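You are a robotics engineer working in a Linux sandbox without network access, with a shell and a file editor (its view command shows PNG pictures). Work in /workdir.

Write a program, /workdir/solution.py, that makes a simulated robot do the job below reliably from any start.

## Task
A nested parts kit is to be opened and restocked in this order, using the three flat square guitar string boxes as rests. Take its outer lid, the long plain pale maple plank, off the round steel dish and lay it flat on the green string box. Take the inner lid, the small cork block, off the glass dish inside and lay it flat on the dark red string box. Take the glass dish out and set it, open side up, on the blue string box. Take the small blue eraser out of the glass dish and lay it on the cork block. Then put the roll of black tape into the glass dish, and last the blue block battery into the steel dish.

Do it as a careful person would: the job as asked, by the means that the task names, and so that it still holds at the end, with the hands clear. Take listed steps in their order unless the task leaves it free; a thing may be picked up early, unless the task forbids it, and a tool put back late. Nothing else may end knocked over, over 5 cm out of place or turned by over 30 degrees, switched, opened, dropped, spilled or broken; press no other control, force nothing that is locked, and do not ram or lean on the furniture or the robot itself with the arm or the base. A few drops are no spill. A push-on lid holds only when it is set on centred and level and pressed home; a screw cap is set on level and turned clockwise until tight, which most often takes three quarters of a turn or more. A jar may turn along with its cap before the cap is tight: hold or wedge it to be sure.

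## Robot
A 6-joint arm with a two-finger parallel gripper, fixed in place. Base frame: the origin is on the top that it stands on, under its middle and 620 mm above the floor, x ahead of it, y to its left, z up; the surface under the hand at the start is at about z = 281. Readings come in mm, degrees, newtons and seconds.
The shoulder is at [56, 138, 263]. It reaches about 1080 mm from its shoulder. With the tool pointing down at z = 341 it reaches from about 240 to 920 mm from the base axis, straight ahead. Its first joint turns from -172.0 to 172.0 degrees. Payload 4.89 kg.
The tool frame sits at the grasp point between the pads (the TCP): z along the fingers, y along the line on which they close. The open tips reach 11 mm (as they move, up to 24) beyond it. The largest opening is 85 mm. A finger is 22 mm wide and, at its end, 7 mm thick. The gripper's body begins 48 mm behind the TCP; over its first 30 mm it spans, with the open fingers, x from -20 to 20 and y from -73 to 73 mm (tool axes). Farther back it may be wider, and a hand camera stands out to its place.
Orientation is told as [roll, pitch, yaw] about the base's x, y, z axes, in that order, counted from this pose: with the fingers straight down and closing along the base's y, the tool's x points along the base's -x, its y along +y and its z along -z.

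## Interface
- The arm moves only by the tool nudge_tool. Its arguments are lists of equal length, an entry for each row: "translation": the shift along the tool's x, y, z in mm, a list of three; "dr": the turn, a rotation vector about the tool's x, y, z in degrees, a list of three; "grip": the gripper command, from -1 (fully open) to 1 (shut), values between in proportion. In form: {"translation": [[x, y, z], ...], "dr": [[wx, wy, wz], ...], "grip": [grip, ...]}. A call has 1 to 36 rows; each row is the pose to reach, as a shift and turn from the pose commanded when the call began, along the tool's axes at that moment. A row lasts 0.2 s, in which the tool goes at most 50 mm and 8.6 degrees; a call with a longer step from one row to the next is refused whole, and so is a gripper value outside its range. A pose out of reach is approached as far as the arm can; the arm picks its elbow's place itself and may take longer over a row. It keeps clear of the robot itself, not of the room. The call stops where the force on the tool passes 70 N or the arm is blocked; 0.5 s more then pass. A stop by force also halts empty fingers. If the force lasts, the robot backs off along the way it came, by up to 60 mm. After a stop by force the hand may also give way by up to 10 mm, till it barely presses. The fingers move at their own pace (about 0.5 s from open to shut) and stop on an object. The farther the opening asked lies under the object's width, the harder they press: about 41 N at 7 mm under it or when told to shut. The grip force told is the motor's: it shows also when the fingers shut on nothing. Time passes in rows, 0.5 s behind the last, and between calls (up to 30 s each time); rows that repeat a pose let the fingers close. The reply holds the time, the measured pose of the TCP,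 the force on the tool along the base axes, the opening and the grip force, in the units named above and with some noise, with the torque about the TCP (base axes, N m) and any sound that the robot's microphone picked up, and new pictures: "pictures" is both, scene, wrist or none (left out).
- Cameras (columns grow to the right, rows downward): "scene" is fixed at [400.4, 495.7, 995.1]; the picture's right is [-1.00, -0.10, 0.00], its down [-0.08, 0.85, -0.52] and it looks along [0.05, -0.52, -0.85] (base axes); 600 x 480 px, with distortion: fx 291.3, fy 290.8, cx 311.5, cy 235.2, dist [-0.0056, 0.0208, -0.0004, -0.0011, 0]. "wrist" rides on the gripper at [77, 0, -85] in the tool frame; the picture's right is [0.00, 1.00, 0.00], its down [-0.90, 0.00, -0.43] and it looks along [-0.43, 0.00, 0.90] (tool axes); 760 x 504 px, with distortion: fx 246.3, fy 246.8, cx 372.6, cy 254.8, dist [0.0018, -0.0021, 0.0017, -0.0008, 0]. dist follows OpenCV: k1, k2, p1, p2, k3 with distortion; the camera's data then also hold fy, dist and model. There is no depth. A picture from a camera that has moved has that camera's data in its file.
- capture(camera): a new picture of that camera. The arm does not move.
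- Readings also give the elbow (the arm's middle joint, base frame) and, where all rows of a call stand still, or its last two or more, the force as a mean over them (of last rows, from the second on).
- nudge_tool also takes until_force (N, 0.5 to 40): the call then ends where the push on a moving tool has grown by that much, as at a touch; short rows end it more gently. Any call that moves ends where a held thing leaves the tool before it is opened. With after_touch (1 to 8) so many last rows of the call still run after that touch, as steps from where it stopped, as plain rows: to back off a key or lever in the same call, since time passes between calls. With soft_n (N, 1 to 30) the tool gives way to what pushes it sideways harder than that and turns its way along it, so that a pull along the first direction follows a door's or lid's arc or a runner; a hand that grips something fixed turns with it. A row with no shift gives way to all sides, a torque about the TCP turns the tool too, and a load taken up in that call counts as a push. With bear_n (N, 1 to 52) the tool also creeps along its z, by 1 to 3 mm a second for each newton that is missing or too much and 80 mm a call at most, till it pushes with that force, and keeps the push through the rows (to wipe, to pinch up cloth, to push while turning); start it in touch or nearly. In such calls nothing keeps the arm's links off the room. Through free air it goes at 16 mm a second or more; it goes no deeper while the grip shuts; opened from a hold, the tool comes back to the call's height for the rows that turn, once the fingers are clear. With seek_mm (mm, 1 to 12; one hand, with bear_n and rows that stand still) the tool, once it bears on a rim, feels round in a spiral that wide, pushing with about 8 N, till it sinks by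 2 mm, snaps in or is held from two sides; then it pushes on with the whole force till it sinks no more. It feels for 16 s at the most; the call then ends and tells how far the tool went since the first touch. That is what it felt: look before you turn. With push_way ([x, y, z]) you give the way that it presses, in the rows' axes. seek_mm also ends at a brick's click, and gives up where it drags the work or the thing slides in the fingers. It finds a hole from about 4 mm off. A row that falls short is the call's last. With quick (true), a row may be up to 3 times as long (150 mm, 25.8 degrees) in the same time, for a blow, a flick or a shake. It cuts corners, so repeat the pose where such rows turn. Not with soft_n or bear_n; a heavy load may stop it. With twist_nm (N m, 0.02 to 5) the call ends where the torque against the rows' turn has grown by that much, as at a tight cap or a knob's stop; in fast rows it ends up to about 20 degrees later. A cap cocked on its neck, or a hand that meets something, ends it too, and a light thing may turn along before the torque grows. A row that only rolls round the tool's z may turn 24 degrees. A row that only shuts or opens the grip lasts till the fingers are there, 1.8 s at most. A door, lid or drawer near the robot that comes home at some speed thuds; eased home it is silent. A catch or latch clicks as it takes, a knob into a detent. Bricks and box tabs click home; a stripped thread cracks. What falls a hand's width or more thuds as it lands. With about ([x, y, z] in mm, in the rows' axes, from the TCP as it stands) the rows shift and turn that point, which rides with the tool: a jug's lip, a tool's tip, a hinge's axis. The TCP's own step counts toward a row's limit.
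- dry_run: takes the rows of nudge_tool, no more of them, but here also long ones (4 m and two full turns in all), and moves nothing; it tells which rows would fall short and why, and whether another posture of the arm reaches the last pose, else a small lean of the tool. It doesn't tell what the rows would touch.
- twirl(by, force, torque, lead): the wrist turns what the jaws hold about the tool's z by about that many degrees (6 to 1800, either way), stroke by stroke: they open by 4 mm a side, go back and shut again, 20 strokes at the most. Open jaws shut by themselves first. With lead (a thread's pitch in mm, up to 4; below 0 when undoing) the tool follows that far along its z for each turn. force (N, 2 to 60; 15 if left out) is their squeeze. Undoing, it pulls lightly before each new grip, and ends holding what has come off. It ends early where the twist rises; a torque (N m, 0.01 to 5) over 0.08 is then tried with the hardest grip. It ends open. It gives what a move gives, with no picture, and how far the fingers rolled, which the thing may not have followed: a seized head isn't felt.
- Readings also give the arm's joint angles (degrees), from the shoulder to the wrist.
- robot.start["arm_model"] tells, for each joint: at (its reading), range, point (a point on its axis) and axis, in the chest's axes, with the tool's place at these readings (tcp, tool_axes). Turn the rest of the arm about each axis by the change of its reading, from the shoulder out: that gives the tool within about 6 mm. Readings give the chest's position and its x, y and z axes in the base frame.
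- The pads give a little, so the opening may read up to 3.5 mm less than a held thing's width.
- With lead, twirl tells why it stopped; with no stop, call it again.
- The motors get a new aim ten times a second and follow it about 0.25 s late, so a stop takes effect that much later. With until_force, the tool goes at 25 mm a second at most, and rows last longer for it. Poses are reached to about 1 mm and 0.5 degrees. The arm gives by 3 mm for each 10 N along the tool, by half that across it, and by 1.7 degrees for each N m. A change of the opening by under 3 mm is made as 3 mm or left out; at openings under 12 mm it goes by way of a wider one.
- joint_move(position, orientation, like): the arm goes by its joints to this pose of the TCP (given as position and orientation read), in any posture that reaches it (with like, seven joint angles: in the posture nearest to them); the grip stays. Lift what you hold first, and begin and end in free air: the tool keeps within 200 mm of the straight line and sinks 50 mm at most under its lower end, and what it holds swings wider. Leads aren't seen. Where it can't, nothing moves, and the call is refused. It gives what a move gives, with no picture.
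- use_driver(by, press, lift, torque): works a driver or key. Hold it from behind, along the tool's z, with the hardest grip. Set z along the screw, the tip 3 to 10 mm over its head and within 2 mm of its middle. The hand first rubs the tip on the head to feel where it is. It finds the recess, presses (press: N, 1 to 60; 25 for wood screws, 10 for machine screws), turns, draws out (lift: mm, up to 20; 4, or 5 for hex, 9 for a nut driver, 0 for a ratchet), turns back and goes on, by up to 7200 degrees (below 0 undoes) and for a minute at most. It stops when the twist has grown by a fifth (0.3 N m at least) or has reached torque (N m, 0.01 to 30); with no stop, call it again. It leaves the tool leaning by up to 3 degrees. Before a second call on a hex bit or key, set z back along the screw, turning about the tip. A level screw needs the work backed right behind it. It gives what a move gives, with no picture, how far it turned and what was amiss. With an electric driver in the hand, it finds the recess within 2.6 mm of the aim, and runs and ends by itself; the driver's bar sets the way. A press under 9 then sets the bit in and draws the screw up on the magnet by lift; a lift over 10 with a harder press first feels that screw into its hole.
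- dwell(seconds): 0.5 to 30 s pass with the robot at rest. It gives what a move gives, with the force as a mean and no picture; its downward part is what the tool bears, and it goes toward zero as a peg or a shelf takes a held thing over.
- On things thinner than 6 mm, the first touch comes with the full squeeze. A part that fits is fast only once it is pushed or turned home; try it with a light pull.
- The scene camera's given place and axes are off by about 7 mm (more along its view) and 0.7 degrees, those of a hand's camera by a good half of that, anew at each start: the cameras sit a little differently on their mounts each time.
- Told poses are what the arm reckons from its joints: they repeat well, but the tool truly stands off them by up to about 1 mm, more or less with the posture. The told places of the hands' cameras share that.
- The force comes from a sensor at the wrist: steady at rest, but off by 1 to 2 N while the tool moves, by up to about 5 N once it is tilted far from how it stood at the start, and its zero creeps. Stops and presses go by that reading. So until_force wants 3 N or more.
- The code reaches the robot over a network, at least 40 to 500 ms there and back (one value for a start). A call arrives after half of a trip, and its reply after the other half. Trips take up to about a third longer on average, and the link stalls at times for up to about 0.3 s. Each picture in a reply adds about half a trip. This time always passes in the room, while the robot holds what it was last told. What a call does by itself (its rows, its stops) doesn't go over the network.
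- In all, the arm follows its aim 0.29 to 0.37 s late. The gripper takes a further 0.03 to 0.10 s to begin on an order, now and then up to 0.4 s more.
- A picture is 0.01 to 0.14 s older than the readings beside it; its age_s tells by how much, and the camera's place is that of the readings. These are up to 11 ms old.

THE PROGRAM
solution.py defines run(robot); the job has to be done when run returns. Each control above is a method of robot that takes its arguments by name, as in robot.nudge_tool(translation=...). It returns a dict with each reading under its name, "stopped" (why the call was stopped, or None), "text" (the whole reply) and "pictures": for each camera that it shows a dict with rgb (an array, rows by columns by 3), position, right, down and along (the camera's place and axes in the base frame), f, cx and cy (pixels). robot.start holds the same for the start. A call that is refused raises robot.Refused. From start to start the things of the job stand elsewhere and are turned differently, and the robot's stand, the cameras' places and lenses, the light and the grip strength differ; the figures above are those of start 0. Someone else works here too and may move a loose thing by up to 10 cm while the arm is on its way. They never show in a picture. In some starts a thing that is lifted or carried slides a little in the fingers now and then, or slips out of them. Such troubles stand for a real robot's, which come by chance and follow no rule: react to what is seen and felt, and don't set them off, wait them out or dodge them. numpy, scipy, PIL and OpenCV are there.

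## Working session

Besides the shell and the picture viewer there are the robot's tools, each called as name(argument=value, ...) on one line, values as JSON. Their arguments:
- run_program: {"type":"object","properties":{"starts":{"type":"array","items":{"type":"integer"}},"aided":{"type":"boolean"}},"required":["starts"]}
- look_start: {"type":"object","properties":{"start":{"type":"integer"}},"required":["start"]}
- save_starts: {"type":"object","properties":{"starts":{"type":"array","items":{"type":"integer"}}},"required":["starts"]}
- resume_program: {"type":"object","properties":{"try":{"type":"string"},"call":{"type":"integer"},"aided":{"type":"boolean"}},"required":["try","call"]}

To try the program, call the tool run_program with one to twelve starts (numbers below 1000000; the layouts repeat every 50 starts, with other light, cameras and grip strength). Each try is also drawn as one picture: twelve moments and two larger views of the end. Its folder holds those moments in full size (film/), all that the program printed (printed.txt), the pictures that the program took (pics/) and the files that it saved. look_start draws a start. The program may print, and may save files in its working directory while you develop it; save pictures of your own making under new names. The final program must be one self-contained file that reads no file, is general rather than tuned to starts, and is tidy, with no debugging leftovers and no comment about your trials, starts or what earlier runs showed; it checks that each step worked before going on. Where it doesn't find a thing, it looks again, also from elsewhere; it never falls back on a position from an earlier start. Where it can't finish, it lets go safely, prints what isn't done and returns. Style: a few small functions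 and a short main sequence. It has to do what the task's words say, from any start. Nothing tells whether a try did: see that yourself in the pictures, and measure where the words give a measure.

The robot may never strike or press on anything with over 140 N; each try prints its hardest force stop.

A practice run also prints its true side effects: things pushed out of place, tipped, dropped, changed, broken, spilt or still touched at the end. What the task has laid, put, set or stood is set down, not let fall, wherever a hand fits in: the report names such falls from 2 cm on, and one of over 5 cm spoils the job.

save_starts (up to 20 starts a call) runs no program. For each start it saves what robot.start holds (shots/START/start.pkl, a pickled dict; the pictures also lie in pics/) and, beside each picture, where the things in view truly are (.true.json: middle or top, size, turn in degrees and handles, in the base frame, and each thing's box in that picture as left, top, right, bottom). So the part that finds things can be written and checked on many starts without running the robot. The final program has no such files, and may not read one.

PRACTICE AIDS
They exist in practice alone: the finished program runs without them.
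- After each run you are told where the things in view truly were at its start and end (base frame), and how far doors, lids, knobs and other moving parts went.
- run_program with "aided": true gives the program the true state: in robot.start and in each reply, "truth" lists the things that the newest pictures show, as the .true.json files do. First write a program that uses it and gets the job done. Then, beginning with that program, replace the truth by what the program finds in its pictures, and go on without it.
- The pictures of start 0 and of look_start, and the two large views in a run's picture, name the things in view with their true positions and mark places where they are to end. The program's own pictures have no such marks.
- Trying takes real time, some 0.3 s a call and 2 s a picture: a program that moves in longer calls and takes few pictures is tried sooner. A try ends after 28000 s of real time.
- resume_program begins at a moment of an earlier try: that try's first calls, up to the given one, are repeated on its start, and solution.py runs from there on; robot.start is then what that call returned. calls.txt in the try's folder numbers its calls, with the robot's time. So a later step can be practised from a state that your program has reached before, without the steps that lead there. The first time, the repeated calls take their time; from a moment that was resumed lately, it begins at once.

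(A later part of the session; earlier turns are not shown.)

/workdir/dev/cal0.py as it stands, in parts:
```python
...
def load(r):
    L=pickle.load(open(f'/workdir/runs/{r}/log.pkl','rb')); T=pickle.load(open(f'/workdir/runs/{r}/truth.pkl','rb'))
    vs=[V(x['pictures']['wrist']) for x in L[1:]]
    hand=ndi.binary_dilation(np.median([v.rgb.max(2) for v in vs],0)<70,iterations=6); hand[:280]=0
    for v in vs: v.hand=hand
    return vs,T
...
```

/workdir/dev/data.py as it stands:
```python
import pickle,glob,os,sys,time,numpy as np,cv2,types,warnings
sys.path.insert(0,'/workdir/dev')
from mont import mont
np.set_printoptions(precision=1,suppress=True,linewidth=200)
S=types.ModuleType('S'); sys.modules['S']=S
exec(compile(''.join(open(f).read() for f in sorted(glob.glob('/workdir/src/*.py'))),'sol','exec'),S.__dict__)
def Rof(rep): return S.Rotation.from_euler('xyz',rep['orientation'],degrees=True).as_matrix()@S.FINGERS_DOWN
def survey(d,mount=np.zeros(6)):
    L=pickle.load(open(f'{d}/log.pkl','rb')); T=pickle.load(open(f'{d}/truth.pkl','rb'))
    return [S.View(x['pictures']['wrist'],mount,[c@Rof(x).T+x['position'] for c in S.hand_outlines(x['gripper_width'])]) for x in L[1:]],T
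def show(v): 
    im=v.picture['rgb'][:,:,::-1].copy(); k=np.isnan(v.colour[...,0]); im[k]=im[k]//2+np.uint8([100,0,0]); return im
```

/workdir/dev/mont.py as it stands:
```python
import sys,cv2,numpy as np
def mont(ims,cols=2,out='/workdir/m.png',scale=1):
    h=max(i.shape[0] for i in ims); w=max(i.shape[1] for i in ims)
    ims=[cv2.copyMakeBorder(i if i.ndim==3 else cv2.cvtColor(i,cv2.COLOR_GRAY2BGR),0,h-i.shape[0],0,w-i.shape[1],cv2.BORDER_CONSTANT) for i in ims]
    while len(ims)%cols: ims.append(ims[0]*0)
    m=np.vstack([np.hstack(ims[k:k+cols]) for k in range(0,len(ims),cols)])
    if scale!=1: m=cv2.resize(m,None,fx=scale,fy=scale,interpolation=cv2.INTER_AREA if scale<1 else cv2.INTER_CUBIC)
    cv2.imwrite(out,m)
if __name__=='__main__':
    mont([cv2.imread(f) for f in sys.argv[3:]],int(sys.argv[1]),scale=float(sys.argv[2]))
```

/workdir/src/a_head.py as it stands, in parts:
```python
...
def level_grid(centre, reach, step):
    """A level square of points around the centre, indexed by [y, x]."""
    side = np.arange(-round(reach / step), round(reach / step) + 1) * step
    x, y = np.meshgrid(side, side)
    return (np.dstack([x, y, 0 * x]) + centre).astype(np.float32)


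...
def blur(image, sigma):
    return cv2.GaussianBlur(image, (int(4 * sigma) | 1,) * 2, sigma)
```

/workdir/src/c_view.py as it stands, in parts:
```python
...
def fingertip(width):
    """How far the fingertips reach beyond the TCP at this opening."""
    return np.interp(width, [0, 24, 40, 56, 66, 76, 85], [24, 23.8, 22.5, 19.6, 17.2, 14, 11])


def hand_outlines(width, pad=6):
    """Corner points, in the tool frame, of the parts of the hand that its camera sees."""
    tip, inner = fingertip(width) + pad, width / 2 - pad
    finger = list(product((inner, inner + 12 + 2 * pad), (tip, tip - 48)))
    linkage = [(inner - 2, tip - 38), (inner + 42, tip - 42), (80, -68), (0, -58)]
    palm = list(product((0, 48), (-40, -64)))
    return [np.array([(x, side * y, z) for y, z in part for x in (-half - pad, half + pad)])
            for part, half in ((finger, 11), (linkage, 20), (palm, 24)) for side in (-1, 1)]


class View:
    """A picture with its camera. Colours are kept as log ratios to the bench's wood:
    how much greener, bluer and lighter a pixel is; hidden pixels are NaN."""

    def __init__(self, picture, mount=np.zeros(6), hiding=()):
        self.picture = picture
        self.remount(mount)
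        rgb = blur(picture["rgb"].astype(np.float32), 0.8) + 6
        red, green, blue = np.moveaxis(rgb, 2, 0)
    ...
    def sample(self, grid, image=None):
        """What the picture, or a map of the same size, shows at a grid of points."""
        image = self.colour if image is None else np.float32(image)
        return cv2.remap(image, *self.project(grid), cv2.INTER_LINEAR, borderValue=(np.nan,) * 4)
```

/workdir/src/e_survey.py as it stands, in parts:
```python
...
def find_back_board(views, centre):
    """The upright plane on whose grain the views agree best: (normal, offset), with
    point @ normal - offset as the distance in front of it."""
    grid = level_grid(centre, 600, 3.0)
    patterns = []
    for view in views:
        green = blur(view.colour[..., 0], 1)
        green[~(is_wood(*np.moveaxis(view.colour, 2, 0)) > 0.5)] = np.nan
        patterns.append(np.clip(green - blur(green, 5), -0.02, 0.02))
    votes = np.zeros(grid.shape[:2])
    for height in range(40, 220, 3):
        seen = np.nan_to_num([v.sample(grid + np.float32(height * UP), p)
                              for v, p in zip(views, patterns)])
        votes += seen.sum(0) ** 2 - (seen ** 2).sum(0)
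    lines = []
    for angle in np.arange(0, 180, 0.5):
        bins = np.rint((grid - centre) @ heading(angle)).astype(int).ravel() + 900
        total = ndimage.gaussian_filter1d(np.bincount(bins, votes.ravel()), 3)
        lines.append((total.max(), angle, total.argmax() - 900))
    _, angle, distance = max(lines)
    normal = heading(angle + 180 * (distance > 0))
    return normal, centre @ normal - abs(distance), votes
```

View /workdir/start0/pics/000_scene.png

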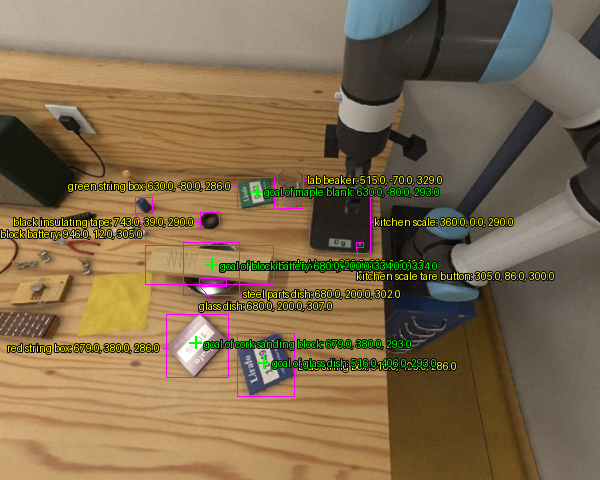

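View /workdir/start0/pics/000_wrist.png

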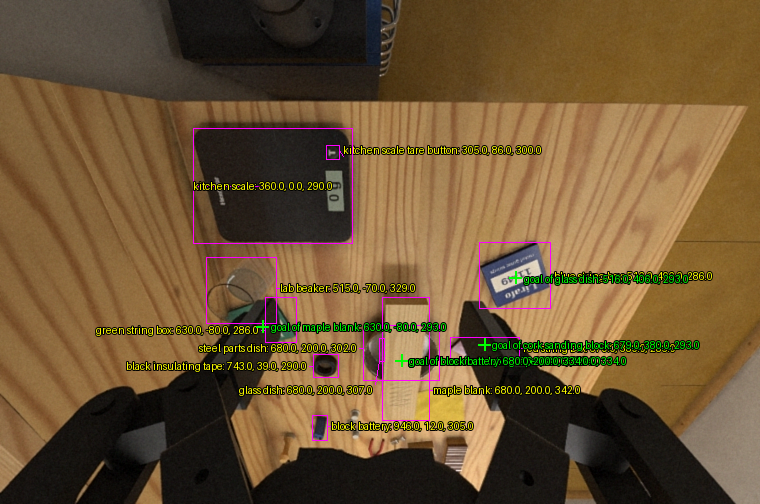

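```bash
cd /workdir; cat summ2.py; python3 summ2.py | head -60; python3 -c "
import json,glob
d=json.load(open(sorted(glob.glob('shots/0/pics/*scene*.true.json'))[0]))
print(d if not isinstance(d,dict) else d.keys())
" | head -c 4500
```

```text
import pickle,json,sys,glob,os
import numpy as np
names=set()
for i in sorted(int(x) for x in os.listdir('shots')):
    s=pickle.load(open(f'shots/{i}/start.pkl','rb'))
    T={}
    for c in ('scene','wrist'):
        for t in json.load(open(f'shots/{i}/pics/000_{c}.true.json'))['things']:
            T.setdefault(t['name'],t).setdefault('in',[]).append(c[0])
    for n,t in T.items():
        if 'size' in t: names.add((n,tuple(t['size']),tuple(t['foot_top_z'])))
    o=[]
    for n in ['maple blank','green string box','red string box','blue string box','black insulating tape','block battery','lab beaker']:
        t=T.get(n)
        o.append(n[:3]+(':%d,%d'%tuple(t['centre'][:2])+('' if 's' in t['in'] else '!') if t else ':-'))
    print(i,*o,int(T['maple blank']['yaw']),[int(v) for v in s['pictures']['scene']['position']])
for n in sorted(names): print(n)
0 map:680,200 gre:630,-80 red:679,380 blu:516,406 bla:743,39 blo:946,12 lab:515,-70 180 [400, 495, 995]
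1 map:680,200 gre:670,-91 red:729,389 blu:478,260 bla:792,-47 blo:962,-33 lab:515,-70 180 [403, 644, 836]
2 map:680,200 gre:744,-61 red:718,381 blu:371,373 bla:788,67 blo:1002,36 lab:515,-70 180 [402, 496, 994]
3 map:250,-680 gre:89,-616 red:456,-724 blu:310,-491 bla:207,-836 blo:17,-848 lab:-20,-515 90 [220, -647, 994]
4 map:680,150 gre:771,-131 red:731,307 blu:429,345 bla:831,-9 blo:926,-66 lab:515,-120 180 [403, 646, 995]
5 map:680,200 gre:666,-47 red:712,360 blu:363,312 bla:938,161 blo:981,-3 lab:515,-70 180 [225, 498, 996]
6 map:680,200 gre:666,-12 red:729,399 blu:540,259 bla:916,-5 blo:1057,-2 lab:515,-70 180 [224, 497, 995]
7 map:680,200 gre:716,45 red:671,373 blu:363,285 bla:856,11 blo:926,28 lab:515,-70 180 [403, 497, 995]
8 map:250,-680 gre:21,-641 red:439,-677 blu:289,-536 bla:-7,-914 blo:116,-804 lab:-20,-515 90 [48, -648, 994]
9 map:680,200 gre:744,-13 red:679,383 blu:477,290 bla:917,16 blo:931,176 lab:515,-70 180 [221, 644, 836]
10 map:680,200 gre:702,-41 red:521,305 blu:366,331 bla:829,96 blo:930,12 lab:515,-70 180 [222, 496, 995]
11 map:680,150 gre:630,-47 red:657,336 blu:465,293 bla:817,-21 blo:1042,39 lab:515,-120 180 [401, 644, 996]
12 map:680,150 gre:583,-6 red:735,308 blu:456,261 bla:798,13 blo:905,4 lab:515,-120 180 [221, 645, 995]
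13 map:680,200 gre:748,-39 red:683,393 blu:476,397 bla:797,178 blo:815,55 lab:515,-70 180 [403, 644, 836]
14 map:680,200 gre:673,0 red:733,357 blu:515,294 bla:909,166 blo:910,-61 lab:515,-70 180 [399, 496, 994]
15 map:680,200 gre:909,-38 red:668,362 blu:527,213 bla:807,80 blo:960,142 lab:515,-70 180 [403, 495, 996]
16 map:680,200 gre:783,-64 red:739,346 blu:483,333 bla:950,-21 blo:781,74 lab:- 180 [224, 645, 837]
17 map:680,200 gre:769,-74 red:663,359 blu:404,352 bla:834,49 blo:794,281 lab:515,-70 180 [398, 495, 995]
18 map:250,-680 gre:22,-692 red:440,-583 blu:333,-395 bla:45,-1005 blo:-4,-924 lab:-20,-515 90 [397, -650, 994]
19 map:680,200 gre:831,-55 red:678,343 blu:484,408 bla:971,14 blo:971,137 lab:- 180 [400, 644, 836]
20 map:250,-680 gre:-8,-805 red:418,-718 blu:243,-492 bla:196,-809 blo:91,-931 lab:- 90 [52, -498, 994]
21 map:680,200 gre:685,-61 red:706,357 blu:463,199 bla:727,53 blo:1016,22 lab:- 180 [400, 496, 994]
22 map:680,200 gre:822,-52 red:705,361 blu:505,392 bla:928,177 blo:976,14 lab:- 180 [401, 495, 995]
23 map:680,200 gre:774,-82 red:721,401 blu:505,376 bla:907,-15 blo:844,28 lab:515,-70 180 [402, 496, 995]
24 map:680,200 gre:645,14 red:757,350 blu:510,339 bla:964,-14 blo:812,6 lab:515,-70 180 [224, 645, 837]
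25 map:339,622 gre:505,438 red:263,803 blu:106,638 bla:500,750 blo:- lab:414,315 -135 [219, 648, 988]
26 map:339,622 gre:635,538 red:268,780 blu:126,687 bla:669,686 blo:580,664 lab:414,315 -135 [220, 648, 994]
27 map:680,200 gre:717,-31 red:726,390 blu:545,407 bla:845,-20 blo:1078,214 lab:515,-70 180 [225, 646, 837]
28 map:680,200 gre:527,69 red:751,394 blu:610,387 bla:957,28 blo:861,93 lab:- 180 [400, 495, 995]
29 map:680,200 gre:649,-8 red:698,375 blu:460,234 bla:865,3 blo:1108,-14 lab:- 180 [402, 644, 831]
30 map:680,150 gre:535,37 red:725,328 blu:515,296 bla:826,-42 blo:923,-39 lab:515,-120 180 [225, 648, 836]
31 map:680,200 gre:539,72 red:721,409 blu:488,232 bla:886,33 blo:1101,-16 lab:515,-70 180 [399, 496, 988]
32 map:680,200 gre:657,-42 red:694,367 blu:388,281 bla:846,55 blo:763,61 lab:515,-70 180 [402, 496, 995]
33 map:680,200 gre:874,-62 red:666,353 blu:518,228 bla:862,119 blo:1001,-8 lab:515,-70 180 [223, 496, 995]
34 map:680,200 gre:519,58 red:731,402 blu:605,341 bla:943,34 blo:1098,198 lab:- 180 [400, 495, 989]
35 map:680,150 gre:737,-41 red:504,359 blu:471,150 bla:864,78 blo:1100,159 lab:515,-120 180 [403, 496, 995]
36 map:680,150 gre:729,-30 red:526,338 blu:476,178 bla:968,-27 blo:1052,-6 lab:515,-120 180 [221, 646, 995]
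37 map:250,-680 gre:71,-793 red:460,-657 blu:379,-492 bla:211,-833 blo:93,-894 lab:-20,-515 90 [398, -651, 994]
38 map:250,-680 gre:-18,-676 red:399,-585 blu:294,-384 bla:62,-846 blo:232,-981 lab:- 90 [52, -648, 994]
39 map:680,200 gre:728,45 red:744,405 blu:438,211 bla:895,37 blo:1012,16 lab:515,-70 180 [403, 646, 835]
('black insulating tape', (52.0, 49.0, 17.0), (281.0, 298.0))
('block battery', (26.0, 18.0, 48.0), (281.0, 330.0))
('blue string box', (100.0, 100.0, 9.0), (281.0, 290.0))
('glass dish', (86.0, 84.0, 24.0), (295.0, 319.0))
('green string box', (100.0, 100.0, 9.0), (281.0, 290.0))
('kitchen scale', (170.0, 220.0, 18.0), (281.0, 299.0))
('lab beaker', (75.0, 71.0, 95.0), (281.0, 376.0))
('maple blank', (300.0, 70.0, 22.0), (331.0, 353.0))
('red string box', (100.0, 100.0, 9.0), (281.0, 290.0))
('steel parts dish', (150.0, 146.0, 42.0), (281.0, 323.0))
dict_keys(['time_s', 'things'])
```

```bash
cd /workdir; python3 -c "
import json,glob
d=json.load(open(sorted(glob.glob('shots/0/pics/*scene*.true.json'))[0]))
for t in d['things']: print(t)
" | cut -c1-230; ls runs/009_start0 runs/009_start0/*/ | head -50; cat dev/t1.py | head -40
```

```text
{'name': 'maple blank', 'centre': [680.0, 200.0, 342.0], 'size': [300.0, 70.0, 22.0], 'yaw': 180.0, 'tilt': 0, 'foot_top_z': [331.0, 353.0], 'box': [145, 245, 273, 284]}
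{'name': 'green string box', 'centre': [630.0, -80.0, 286.0], 'size': [100.0, 100.0, 9.0], 'yaw': -71.0, 'tilt': 0, 'foot_top_z': [281.0, 290.0], 'box': [237, 177, 274, 209]}
{'name': 'red string box', 'centre': [679.0, 380.0, 286.0], 'size': [100.0, 100.0, 9.0], 'yaw': 57.0, 'tilt': 0, 'foot_top_z': [281.0, 290.0], 'box': [166, 314, 228, 377]}
{'name': 'glass dish', 'centre': [680.0, 200.0, 307.0], 'size': [86.0, 84.0, 24.0], 'yaw': 180.0, 'tilt': 0, 'foot_top_z': [295.0, 319.0], 'box': [199, 278, 226, 286]}
{'name': 'blue string box', 'centre': [516.0, 406.0, 286.0], 'size': [100.0, 100.0, 9.0], 'yaw': -61.0, 'tilt': 0, 'foot_top_z': [281.0, 290.0], 'box': [237, 333, 294, 396]}
{'name': 'black insulating tape', 'centre': [743.0, 39.0, 290.0], 'size': [52.0, 49.0, 17.0], 'yaw': -18.0, 'tilt': 0, 'foot_top_z': [281.0, 298.0], 'box': [200, 212, 219, 229]}
{'name': 'block battery', 'centre': [946.0, 12.0, 305.0], 'size': [26.0, 18.0, 48.0], 'yaw': 71.0, 'tilt': 0, 'foot_top_z': [281.0, 330.0], 'box': [135, 197, 152, 213]}
{'name': 'steel parts dish', 'centre': [680.0, 200.0, 302.0], 'size': [150.0, 146.0, 42.0], 'yaw': 180.0, 'tilt': 0, 'foot_top_z': [281.0, 323.0], 'box': [183, 242, 239, 295]}
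{'name': 'kitchen scale tare button', 'centre': [305.0, 86.0, 300.0], 'handles': [[305.0, 86.0, 302.0]], 'moves': 'slides', 'axis': [0.0, 0.0, -1.0], 'now': -0.0, 'shut_open': [0.0, 2.0], 'box': [356, 242, 363, 247]}
{'name': 'kitchen scale', 'centre': [360.0, 0.0, 290.0], 'size': [170.0, 220.0, 18.0], 'yaw': 180.0, 'tilt': 0, 'foot_top_z': [281.0, 299.0], 'box': [309, 187, 370, 253]}
{'name': 'lab beaker', 'centre': [515.0, -70.0, 329.0], 'size': [75.0, 71.0, 95.0], 'yaw': 180.0, 'tilt': 0, 'foot_top_z': [281.0, 376.0], 'box': [277, 169, 303, 208]}
runs/009_start0:
calls.txt
film
film.png
log.pkl
m.pkl
pics
printed.txt
solution.py
truth.pkl

runs/009_start0/film/:
00_0s.png
01_0s.png
02_7s.png
03_7s.png
04_15s.png
05_15s.png
06_21s.png
07_21s.png
08_27s.png
09_27s.png
10_32s.png
11_32s.png

runs/009_start0/pics/:
000_scene.json
000_scene.png
000_wrist.json
000_wrist.png
001_wrist.json
001_wrist.png
002_wrist.json
002_wrist.png
003_wrist.json
003_wrist.png
005_wrist.json
005_wrist.png
006_wrist.json
006_wrist.png
008_wrist.json
008_wrist.png
009_wrist.json
009_wrist.png
011_wrist.json
011_wrist.png
012_wrist.json
012_wrist.png
013_wrist.json
013_wrist.png
import sys; sys.path.insert(0,'/workdir/dev')
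from cal0 import *
def wood(rgb):
    c=rgb[:290:3,::3].reshape(-1,3).astype('f4'); k=(c[:,0]>c[:,1])&(c[:,1]>1.15*c[:,2])&(c[:,0]>60); return np.median(c[k],0)
ims=[]
for r,k in (('009_start35',3),('009_start26',6),('009_start31',12),('005_start0',-1)):
    rgb=pickle.load(open(f'/workdir/runs/{r}/log.pkl','rb'))[k]['pictures']['wrist']['rgb']
    c=np.log((cv2.GaussianBlur(rgb.astype('f4'),(0,0),1)+6)/(wood(rgb)+6)); a=c[...,1]-c[...,0]; b=c[...,2]-c[...,0]; t=a-.36*b
    s=np.s_[:360,130:650]
    ims+= [rgb[:,:,::-1][s],np.clip(128+t*1500,0,255).astype('u1')[s],np.clip(80+b*300,0,255).astype('u1')[s]]
mont(ims,3)
```

```bash
cd /workdir; python3 dev/mont.py 4 0.62 shots/{0,1,3,5,8,9,18,20,21,25,26,38}/pics/000_scene.png
```

```text
(no output)
```

View /workdir/m.png

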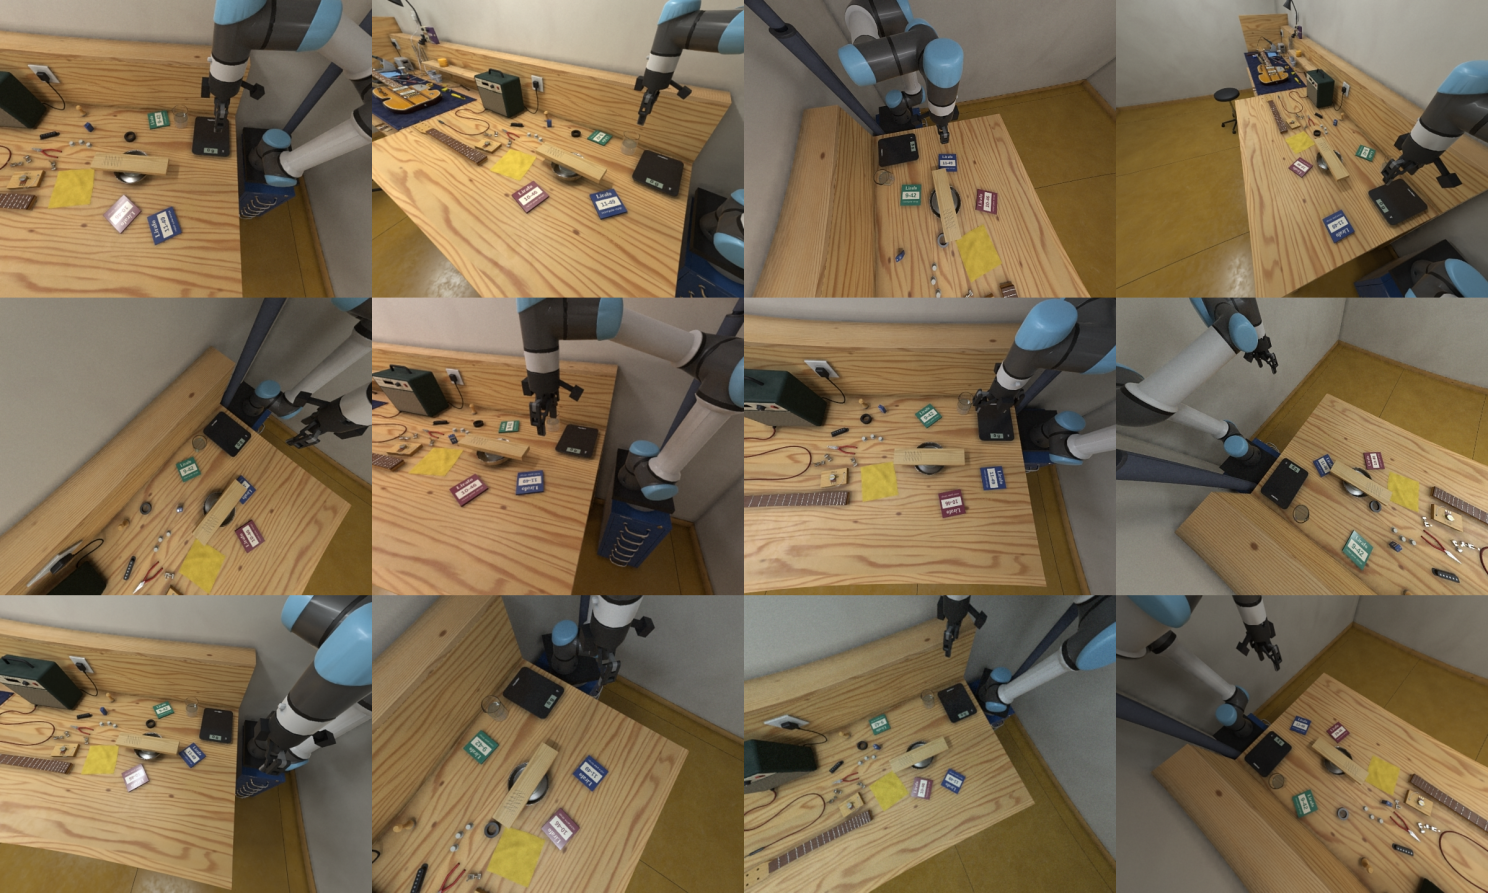

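```bash
cd /workdir; python3 - <<'E'
import re
s=open('src/c_view.py').read()
a=s.index('def hand_outlines'); b=s.index('class View')
s=s[:a]+'''def hand_outlines(width, pad=5):
    """Corner points, in the tool frame, of the parts of the hand that its camera sees."""
    tip, inner = fingertip(width) + pad, width / 2 - pad
    finger = list(product((inner, inner + 12 + 2 * pad), (tip, tip - 48)))
    linkage = [(inner, tip - 42), (inner + 40, tip - 44), (80, -68), (0, -62)]
    palm = list(product((0, 46), (-45, -64)))
    return [np.array([(x, side * y, z) for y, z in part for x in (-half - pad, half + pad)])
            for part, half in ((finger, 11), (linkage, 19), (palm, 17)) for side in (-1, 1)]


'''+s[b:]
open('src/c_view.py','w').write(s)
s=open('src/e_survey.py').read().replace('abs(distance), votes','abs(distance)')
open('src/e_survey.py','w').write(s)
E
cd dev; python3 - <<'E'
from data import *
d='/workdir/runs/009_start0'; vs,T=survey(d,pickle.load(open(d+'/m.pkl','rb')))
mont([show(v) for v in vs],3,scale=.66)
E
```

```text
(no output)
```

View /workdir/m.png

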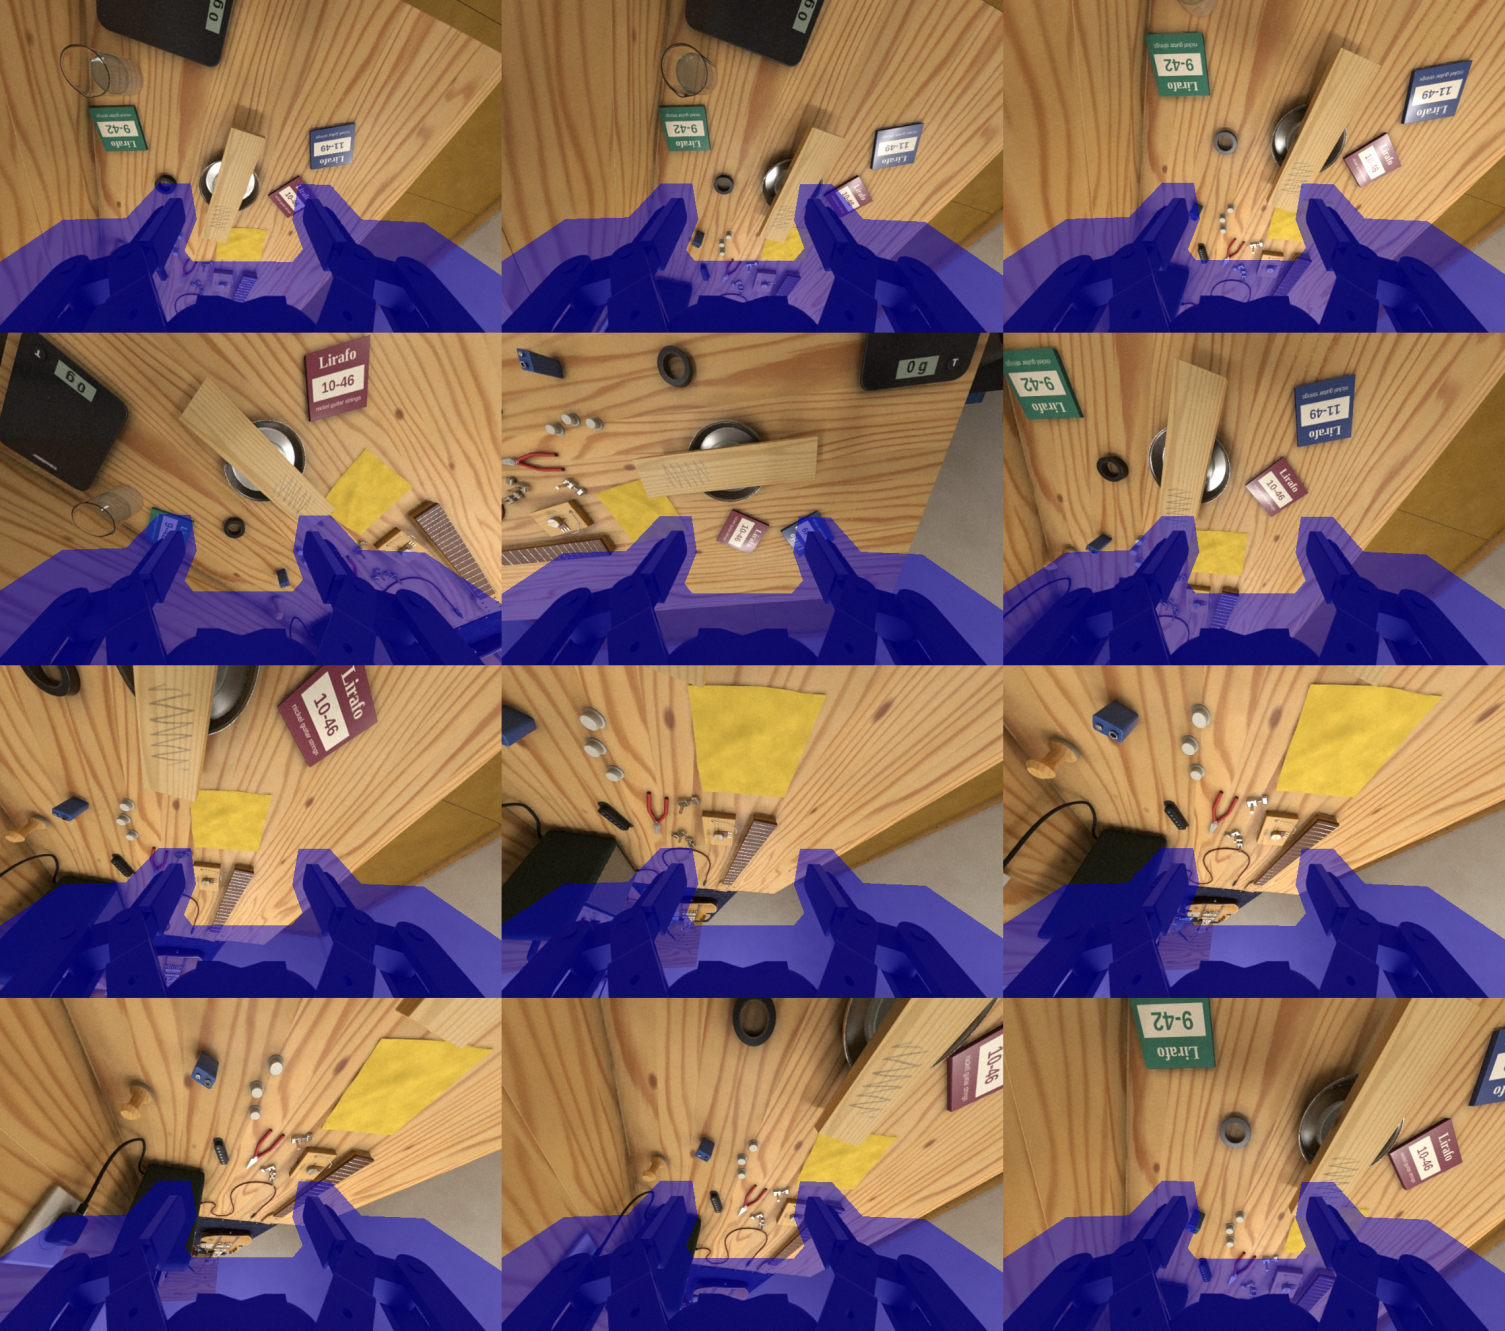

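```bash
cd /workdir/dev; cat > t3.py <<'E'
from data import *
warnings.simplefilter('ignore')
def rays(v):
    p=v.picture; h,w=v.colour.shape[:2]
    px=np.dstack(np.meshgrid(np.arange(w),np.arange(h))).astype('f4')
    K=np.array([[p['f'],0,p['cx']],[0,p['fy'],p['cy']],[0,0,1]])
    q=cv2.undistortPoints(px.reshape(-1,1,2),K,np.array(p['dist'])).reshape(h,w,2)
    return np.dstack([q,np.ones((h,w))])@v.axes.T
ims=[]
for d,ks in (('/workdir/runs/009_start0',(0,9)),('/workdir/runs/009_start31',(1,8))):
    vs,T=survey(d,pickle.load(open(d+'/m.pkl','rb')))
    c=np.array(T['maple blank']['centre']); c[2]=281
    n,o=S.find_back_board(vs[:5],c)
    for k in ks:
        v=vs[k]; t0=time.time(); r=rays(v)
        t=1/np.maximum(np.maximum(r[...,2]/(281-v.eye[2]), r@n/(o-v.eye@n)),1e-4)
        P=v.eye+r*t[...,None]
        seen=np.array([u.sample(P) for u in vs if u is not v])
        e=np.ma.median(np.ma.masked_invalid(seen),0).filled(np.nan)
        df=S.blur(np.float32(v.colour-e),1.5); print(time.time()-t0)
        s=np.s_[:380,:560]
        ims+=[show(v)[s],np.clip(128+df[...,1]*700,0,255).astype('u1')[s],np.clip(128+df[...,2]*400,0,255).astype('u1')[s]]
mont(ims,3,scale=.85)
E
python3 t3.py
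```

```text
0.9677152633666992
0.6087768077850342
0.727459192276001
0.5947909355163574
```

View /workdir/m.png

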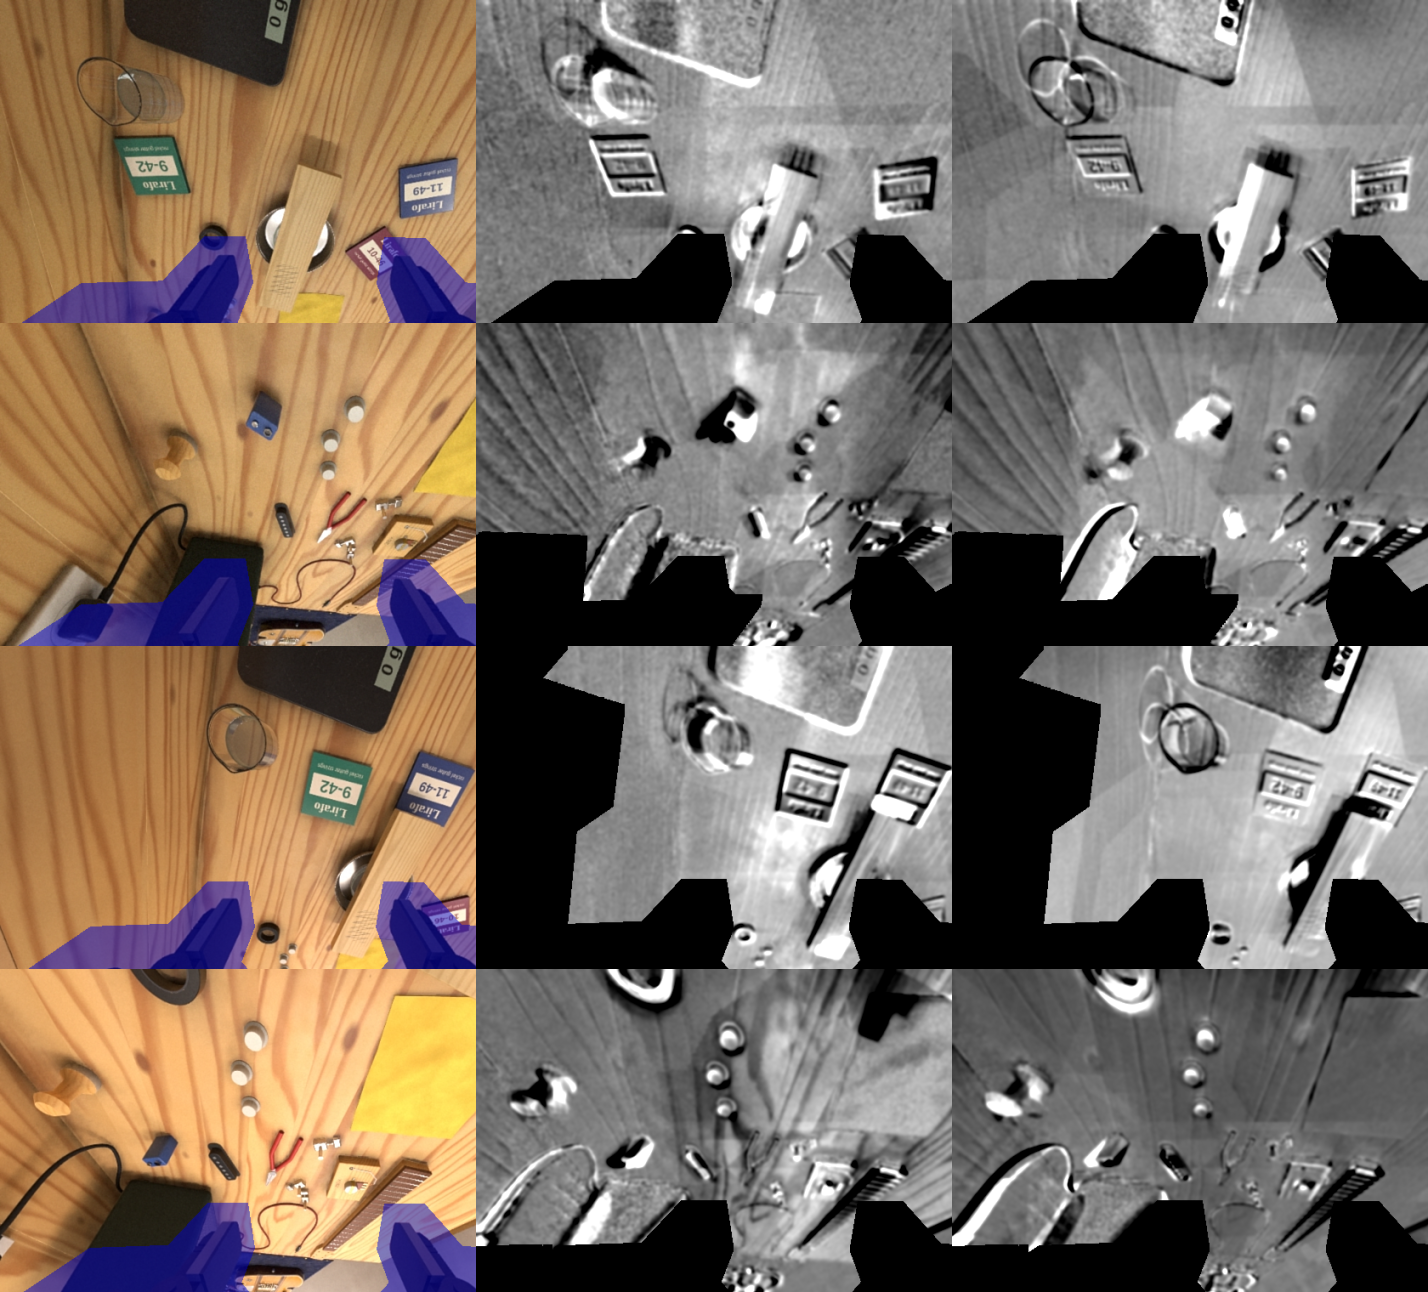

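```bash
cd /workdir/dev; cat > t3.py <<'E'
from data import *
warnings.simplefilter('ignore')
blur=S.blur
ims=[]
for d in ('0','31','8'):
    d='/workdir/runs/009_start'+d
    vs,T=survey(d,pickle.load(open(d+'/m.pkl','rb')))
    c=np.array(T['maple blank']['centre']); c[2]=281
    n,o=S.find_back_board(vs[:5],c); t0=time.time()
    g=S.level_grid(c-100*n+70*np.cross(n,S.UP),440,2.5)
    zs=np.arange(0,121,3); C=[];N=[]
    for z in zs:
        tot=0;sq=0;cnt=0
        for v in vs:
            f=v.sample(g+np.float32(z*S.UP))*np.float32([2,1,1]); f=f-blur(f,2)
            ok=np.isfinite(f[...,0]); f=np.nan_to_num(f)
            f/=np.sqrt(blur((f*f).sum(-1),2)+0.02**2)[...,None]
            tot=tot+f; sq=sq+(f*f).sum(-1); cnt=cnt+ok
        C.append(blur(np.float32(((tot**2).sum(-1)-sq)/(cnt*(cnt-1)+3)),2)); N.append(cnt)
    C=np.array(C); print(time.time()-t0)
    best=C.max(0); h=zs[C.argmax(0)]
    front=g@n>o
    rgb=np.nanmedian([v.sample(g,np.where(np.isnan(v.colour),np.nan,v.picture['rgb'])) for v in vs],0)
    hm=cv2.applyColorMap((h*2).astype('u1'),cv2.COLORMAP_JET); hm[(best<.35)|~front]=0
    ims+=[np.nan_to_num(rgb)[...,::-1].astype('u1'),np.clip(best*255,0,255).astype('u1'),hm]
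mont(ims,3,scale=1.4)
E
python3 t3.py
```

```text
5.353101968765259
5.0594563484191895
4.526479721069336
```

View /workdir/m.png

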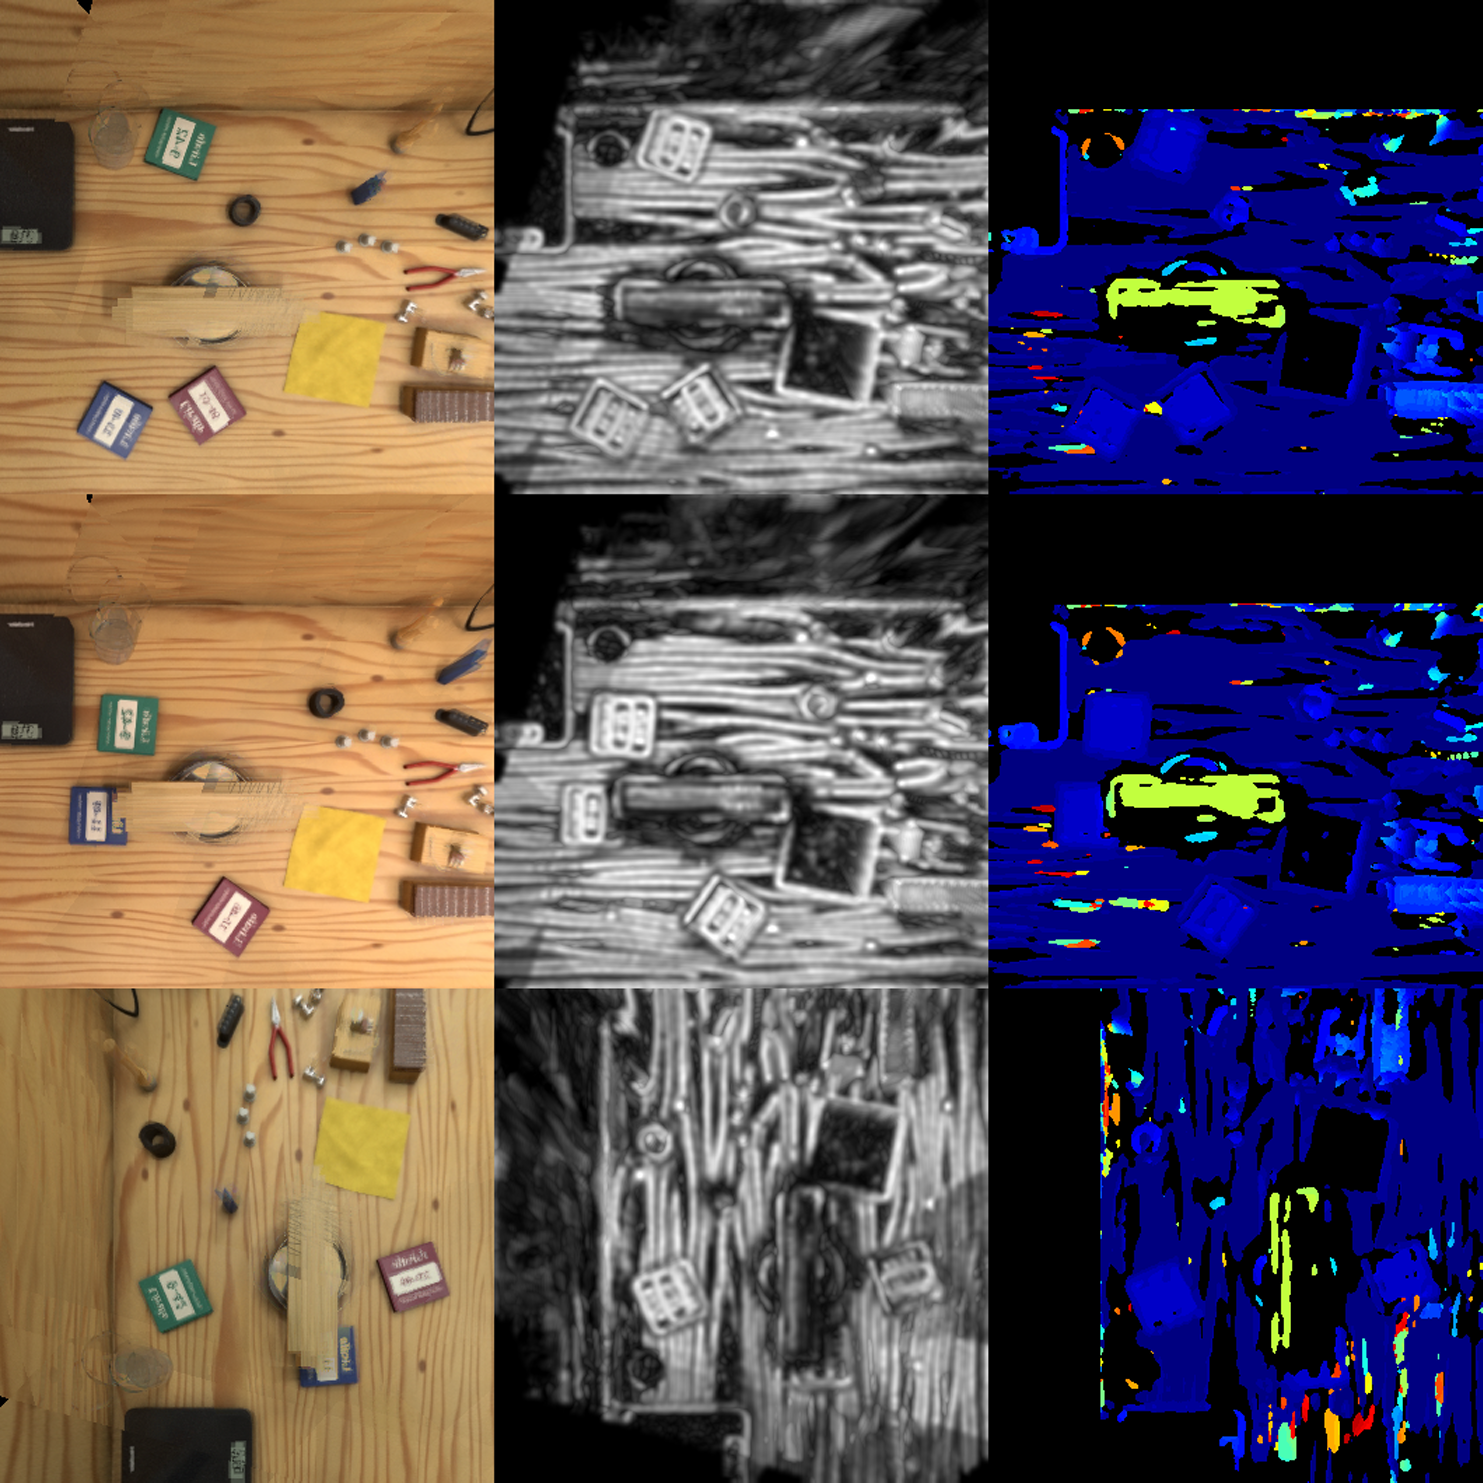

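```bash
cd /workdir/dev; cat > t3.py <<'E'
from data import *
warnings.simplefilter('ignore')
blur=S.blur; UP=S.UP; ndimage=S.ndimage
def detail(view,grid):
    f=view.sample(grid)*np.float32([2,1,1]); f=f-blur(f,1.5)
    return f/np.sqrt(blur(np.nan_to_num(f*f).sum(-1),1.5)+0.015**2)[...,None]
def sweep(views,grid,step):
    zs=np.arange(0,121,3); size=grid.shape[:2]
    best=np.zeros((len(views),)+size,'f4'); level=np.zeros(best.shape,int)
    for k,z in enumerate(zs):
        seen=np.array([detail(v,grid+np.float32(z*UP)) for v in views])
        cnt=np.isfinite(seen[...,0]).sum(0); seen=np.nan_to_num(seen); tot=seen.sum(0)
        for i,v in enumerate(views):
            c=blur(np.float32((seen[i]*(tot-seen[i])).sum(-1)/(cnt+.5)),1.5)
            s=1-z/(v.eye[2]-grid[0,0,2]); foot=(v.eye-grid[0,0])[:2]/step
            c=cv2.warpAffine(c,np.c_[s*np.eye(2),(1-s)*foot],size,flags=cv2.WARP_INVERSE_MAP|cv2.INTER_LINEAR)+0.1*(k==0)
            level[i][c>best[i]]=k; best[i]=np.maximum(best[i],c)
    votes=np.zeros((len(zs),)+size,'u1')
    for i,v in enumerate(views):
        y,x=np.nonzero(best[i]>0.22); k=level[i][y,x]
        s=1-zs[k]/(v.eye[2]-grid[0,0,2]); foot=(v.eye-grid[0,0])[:2]/step
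        hit=np.zeros(votes.shape,'u1'); hit[k,np.rint(s*y+(1-s)*foot[1]).astype(int),np.rint(s*x+(1-s)*foot[0]).astype(int)]=1
        votes+=ndimage.maximum_filter1d(hit,2,0)
    return zs,votes
ims=[]
for d in ('0','31','8'):
    d='/workdir/runs/009_start'+d
    vs,T=survey(d,pickle.load(open(d+'/m.pkl','rb')))
    c=np.array(T['maple blank']['centre']); c[2]=281
    n,o=S.find_back_board(vs[:5],c); t0=time.time()
    g=S.level_grid(c-150*n+70*np.cross(n,S.UP),480,2.5)
    zs,votes=sweep(vs,g,2.5); print(time.time()-t0)
    front=g@n>o
    rgb=np.nanmedian([v.sample(g,np.where(np.isnan(v.colour),np.nan,v.picture['rgb'])) for v in vs],0)
    ims+=[np.nan_to_num(rgb)[...,::-1].astype('u1')]
    for m in (3,4):
        h=((votes>=m)*zs[:,None,None]).max(0)
        hm=cv2.applyColorMap((h*2).astype('u1'),cv2.COLORMAP_JET); hm[(votes.max(0)<m)|~front]=0
        ims+=[hm]
mont(ims,3,scale=1.3)
E
python3 t3.py
```

```text
7.2833991050720215
7.007575035095215
7.830768346786499
```

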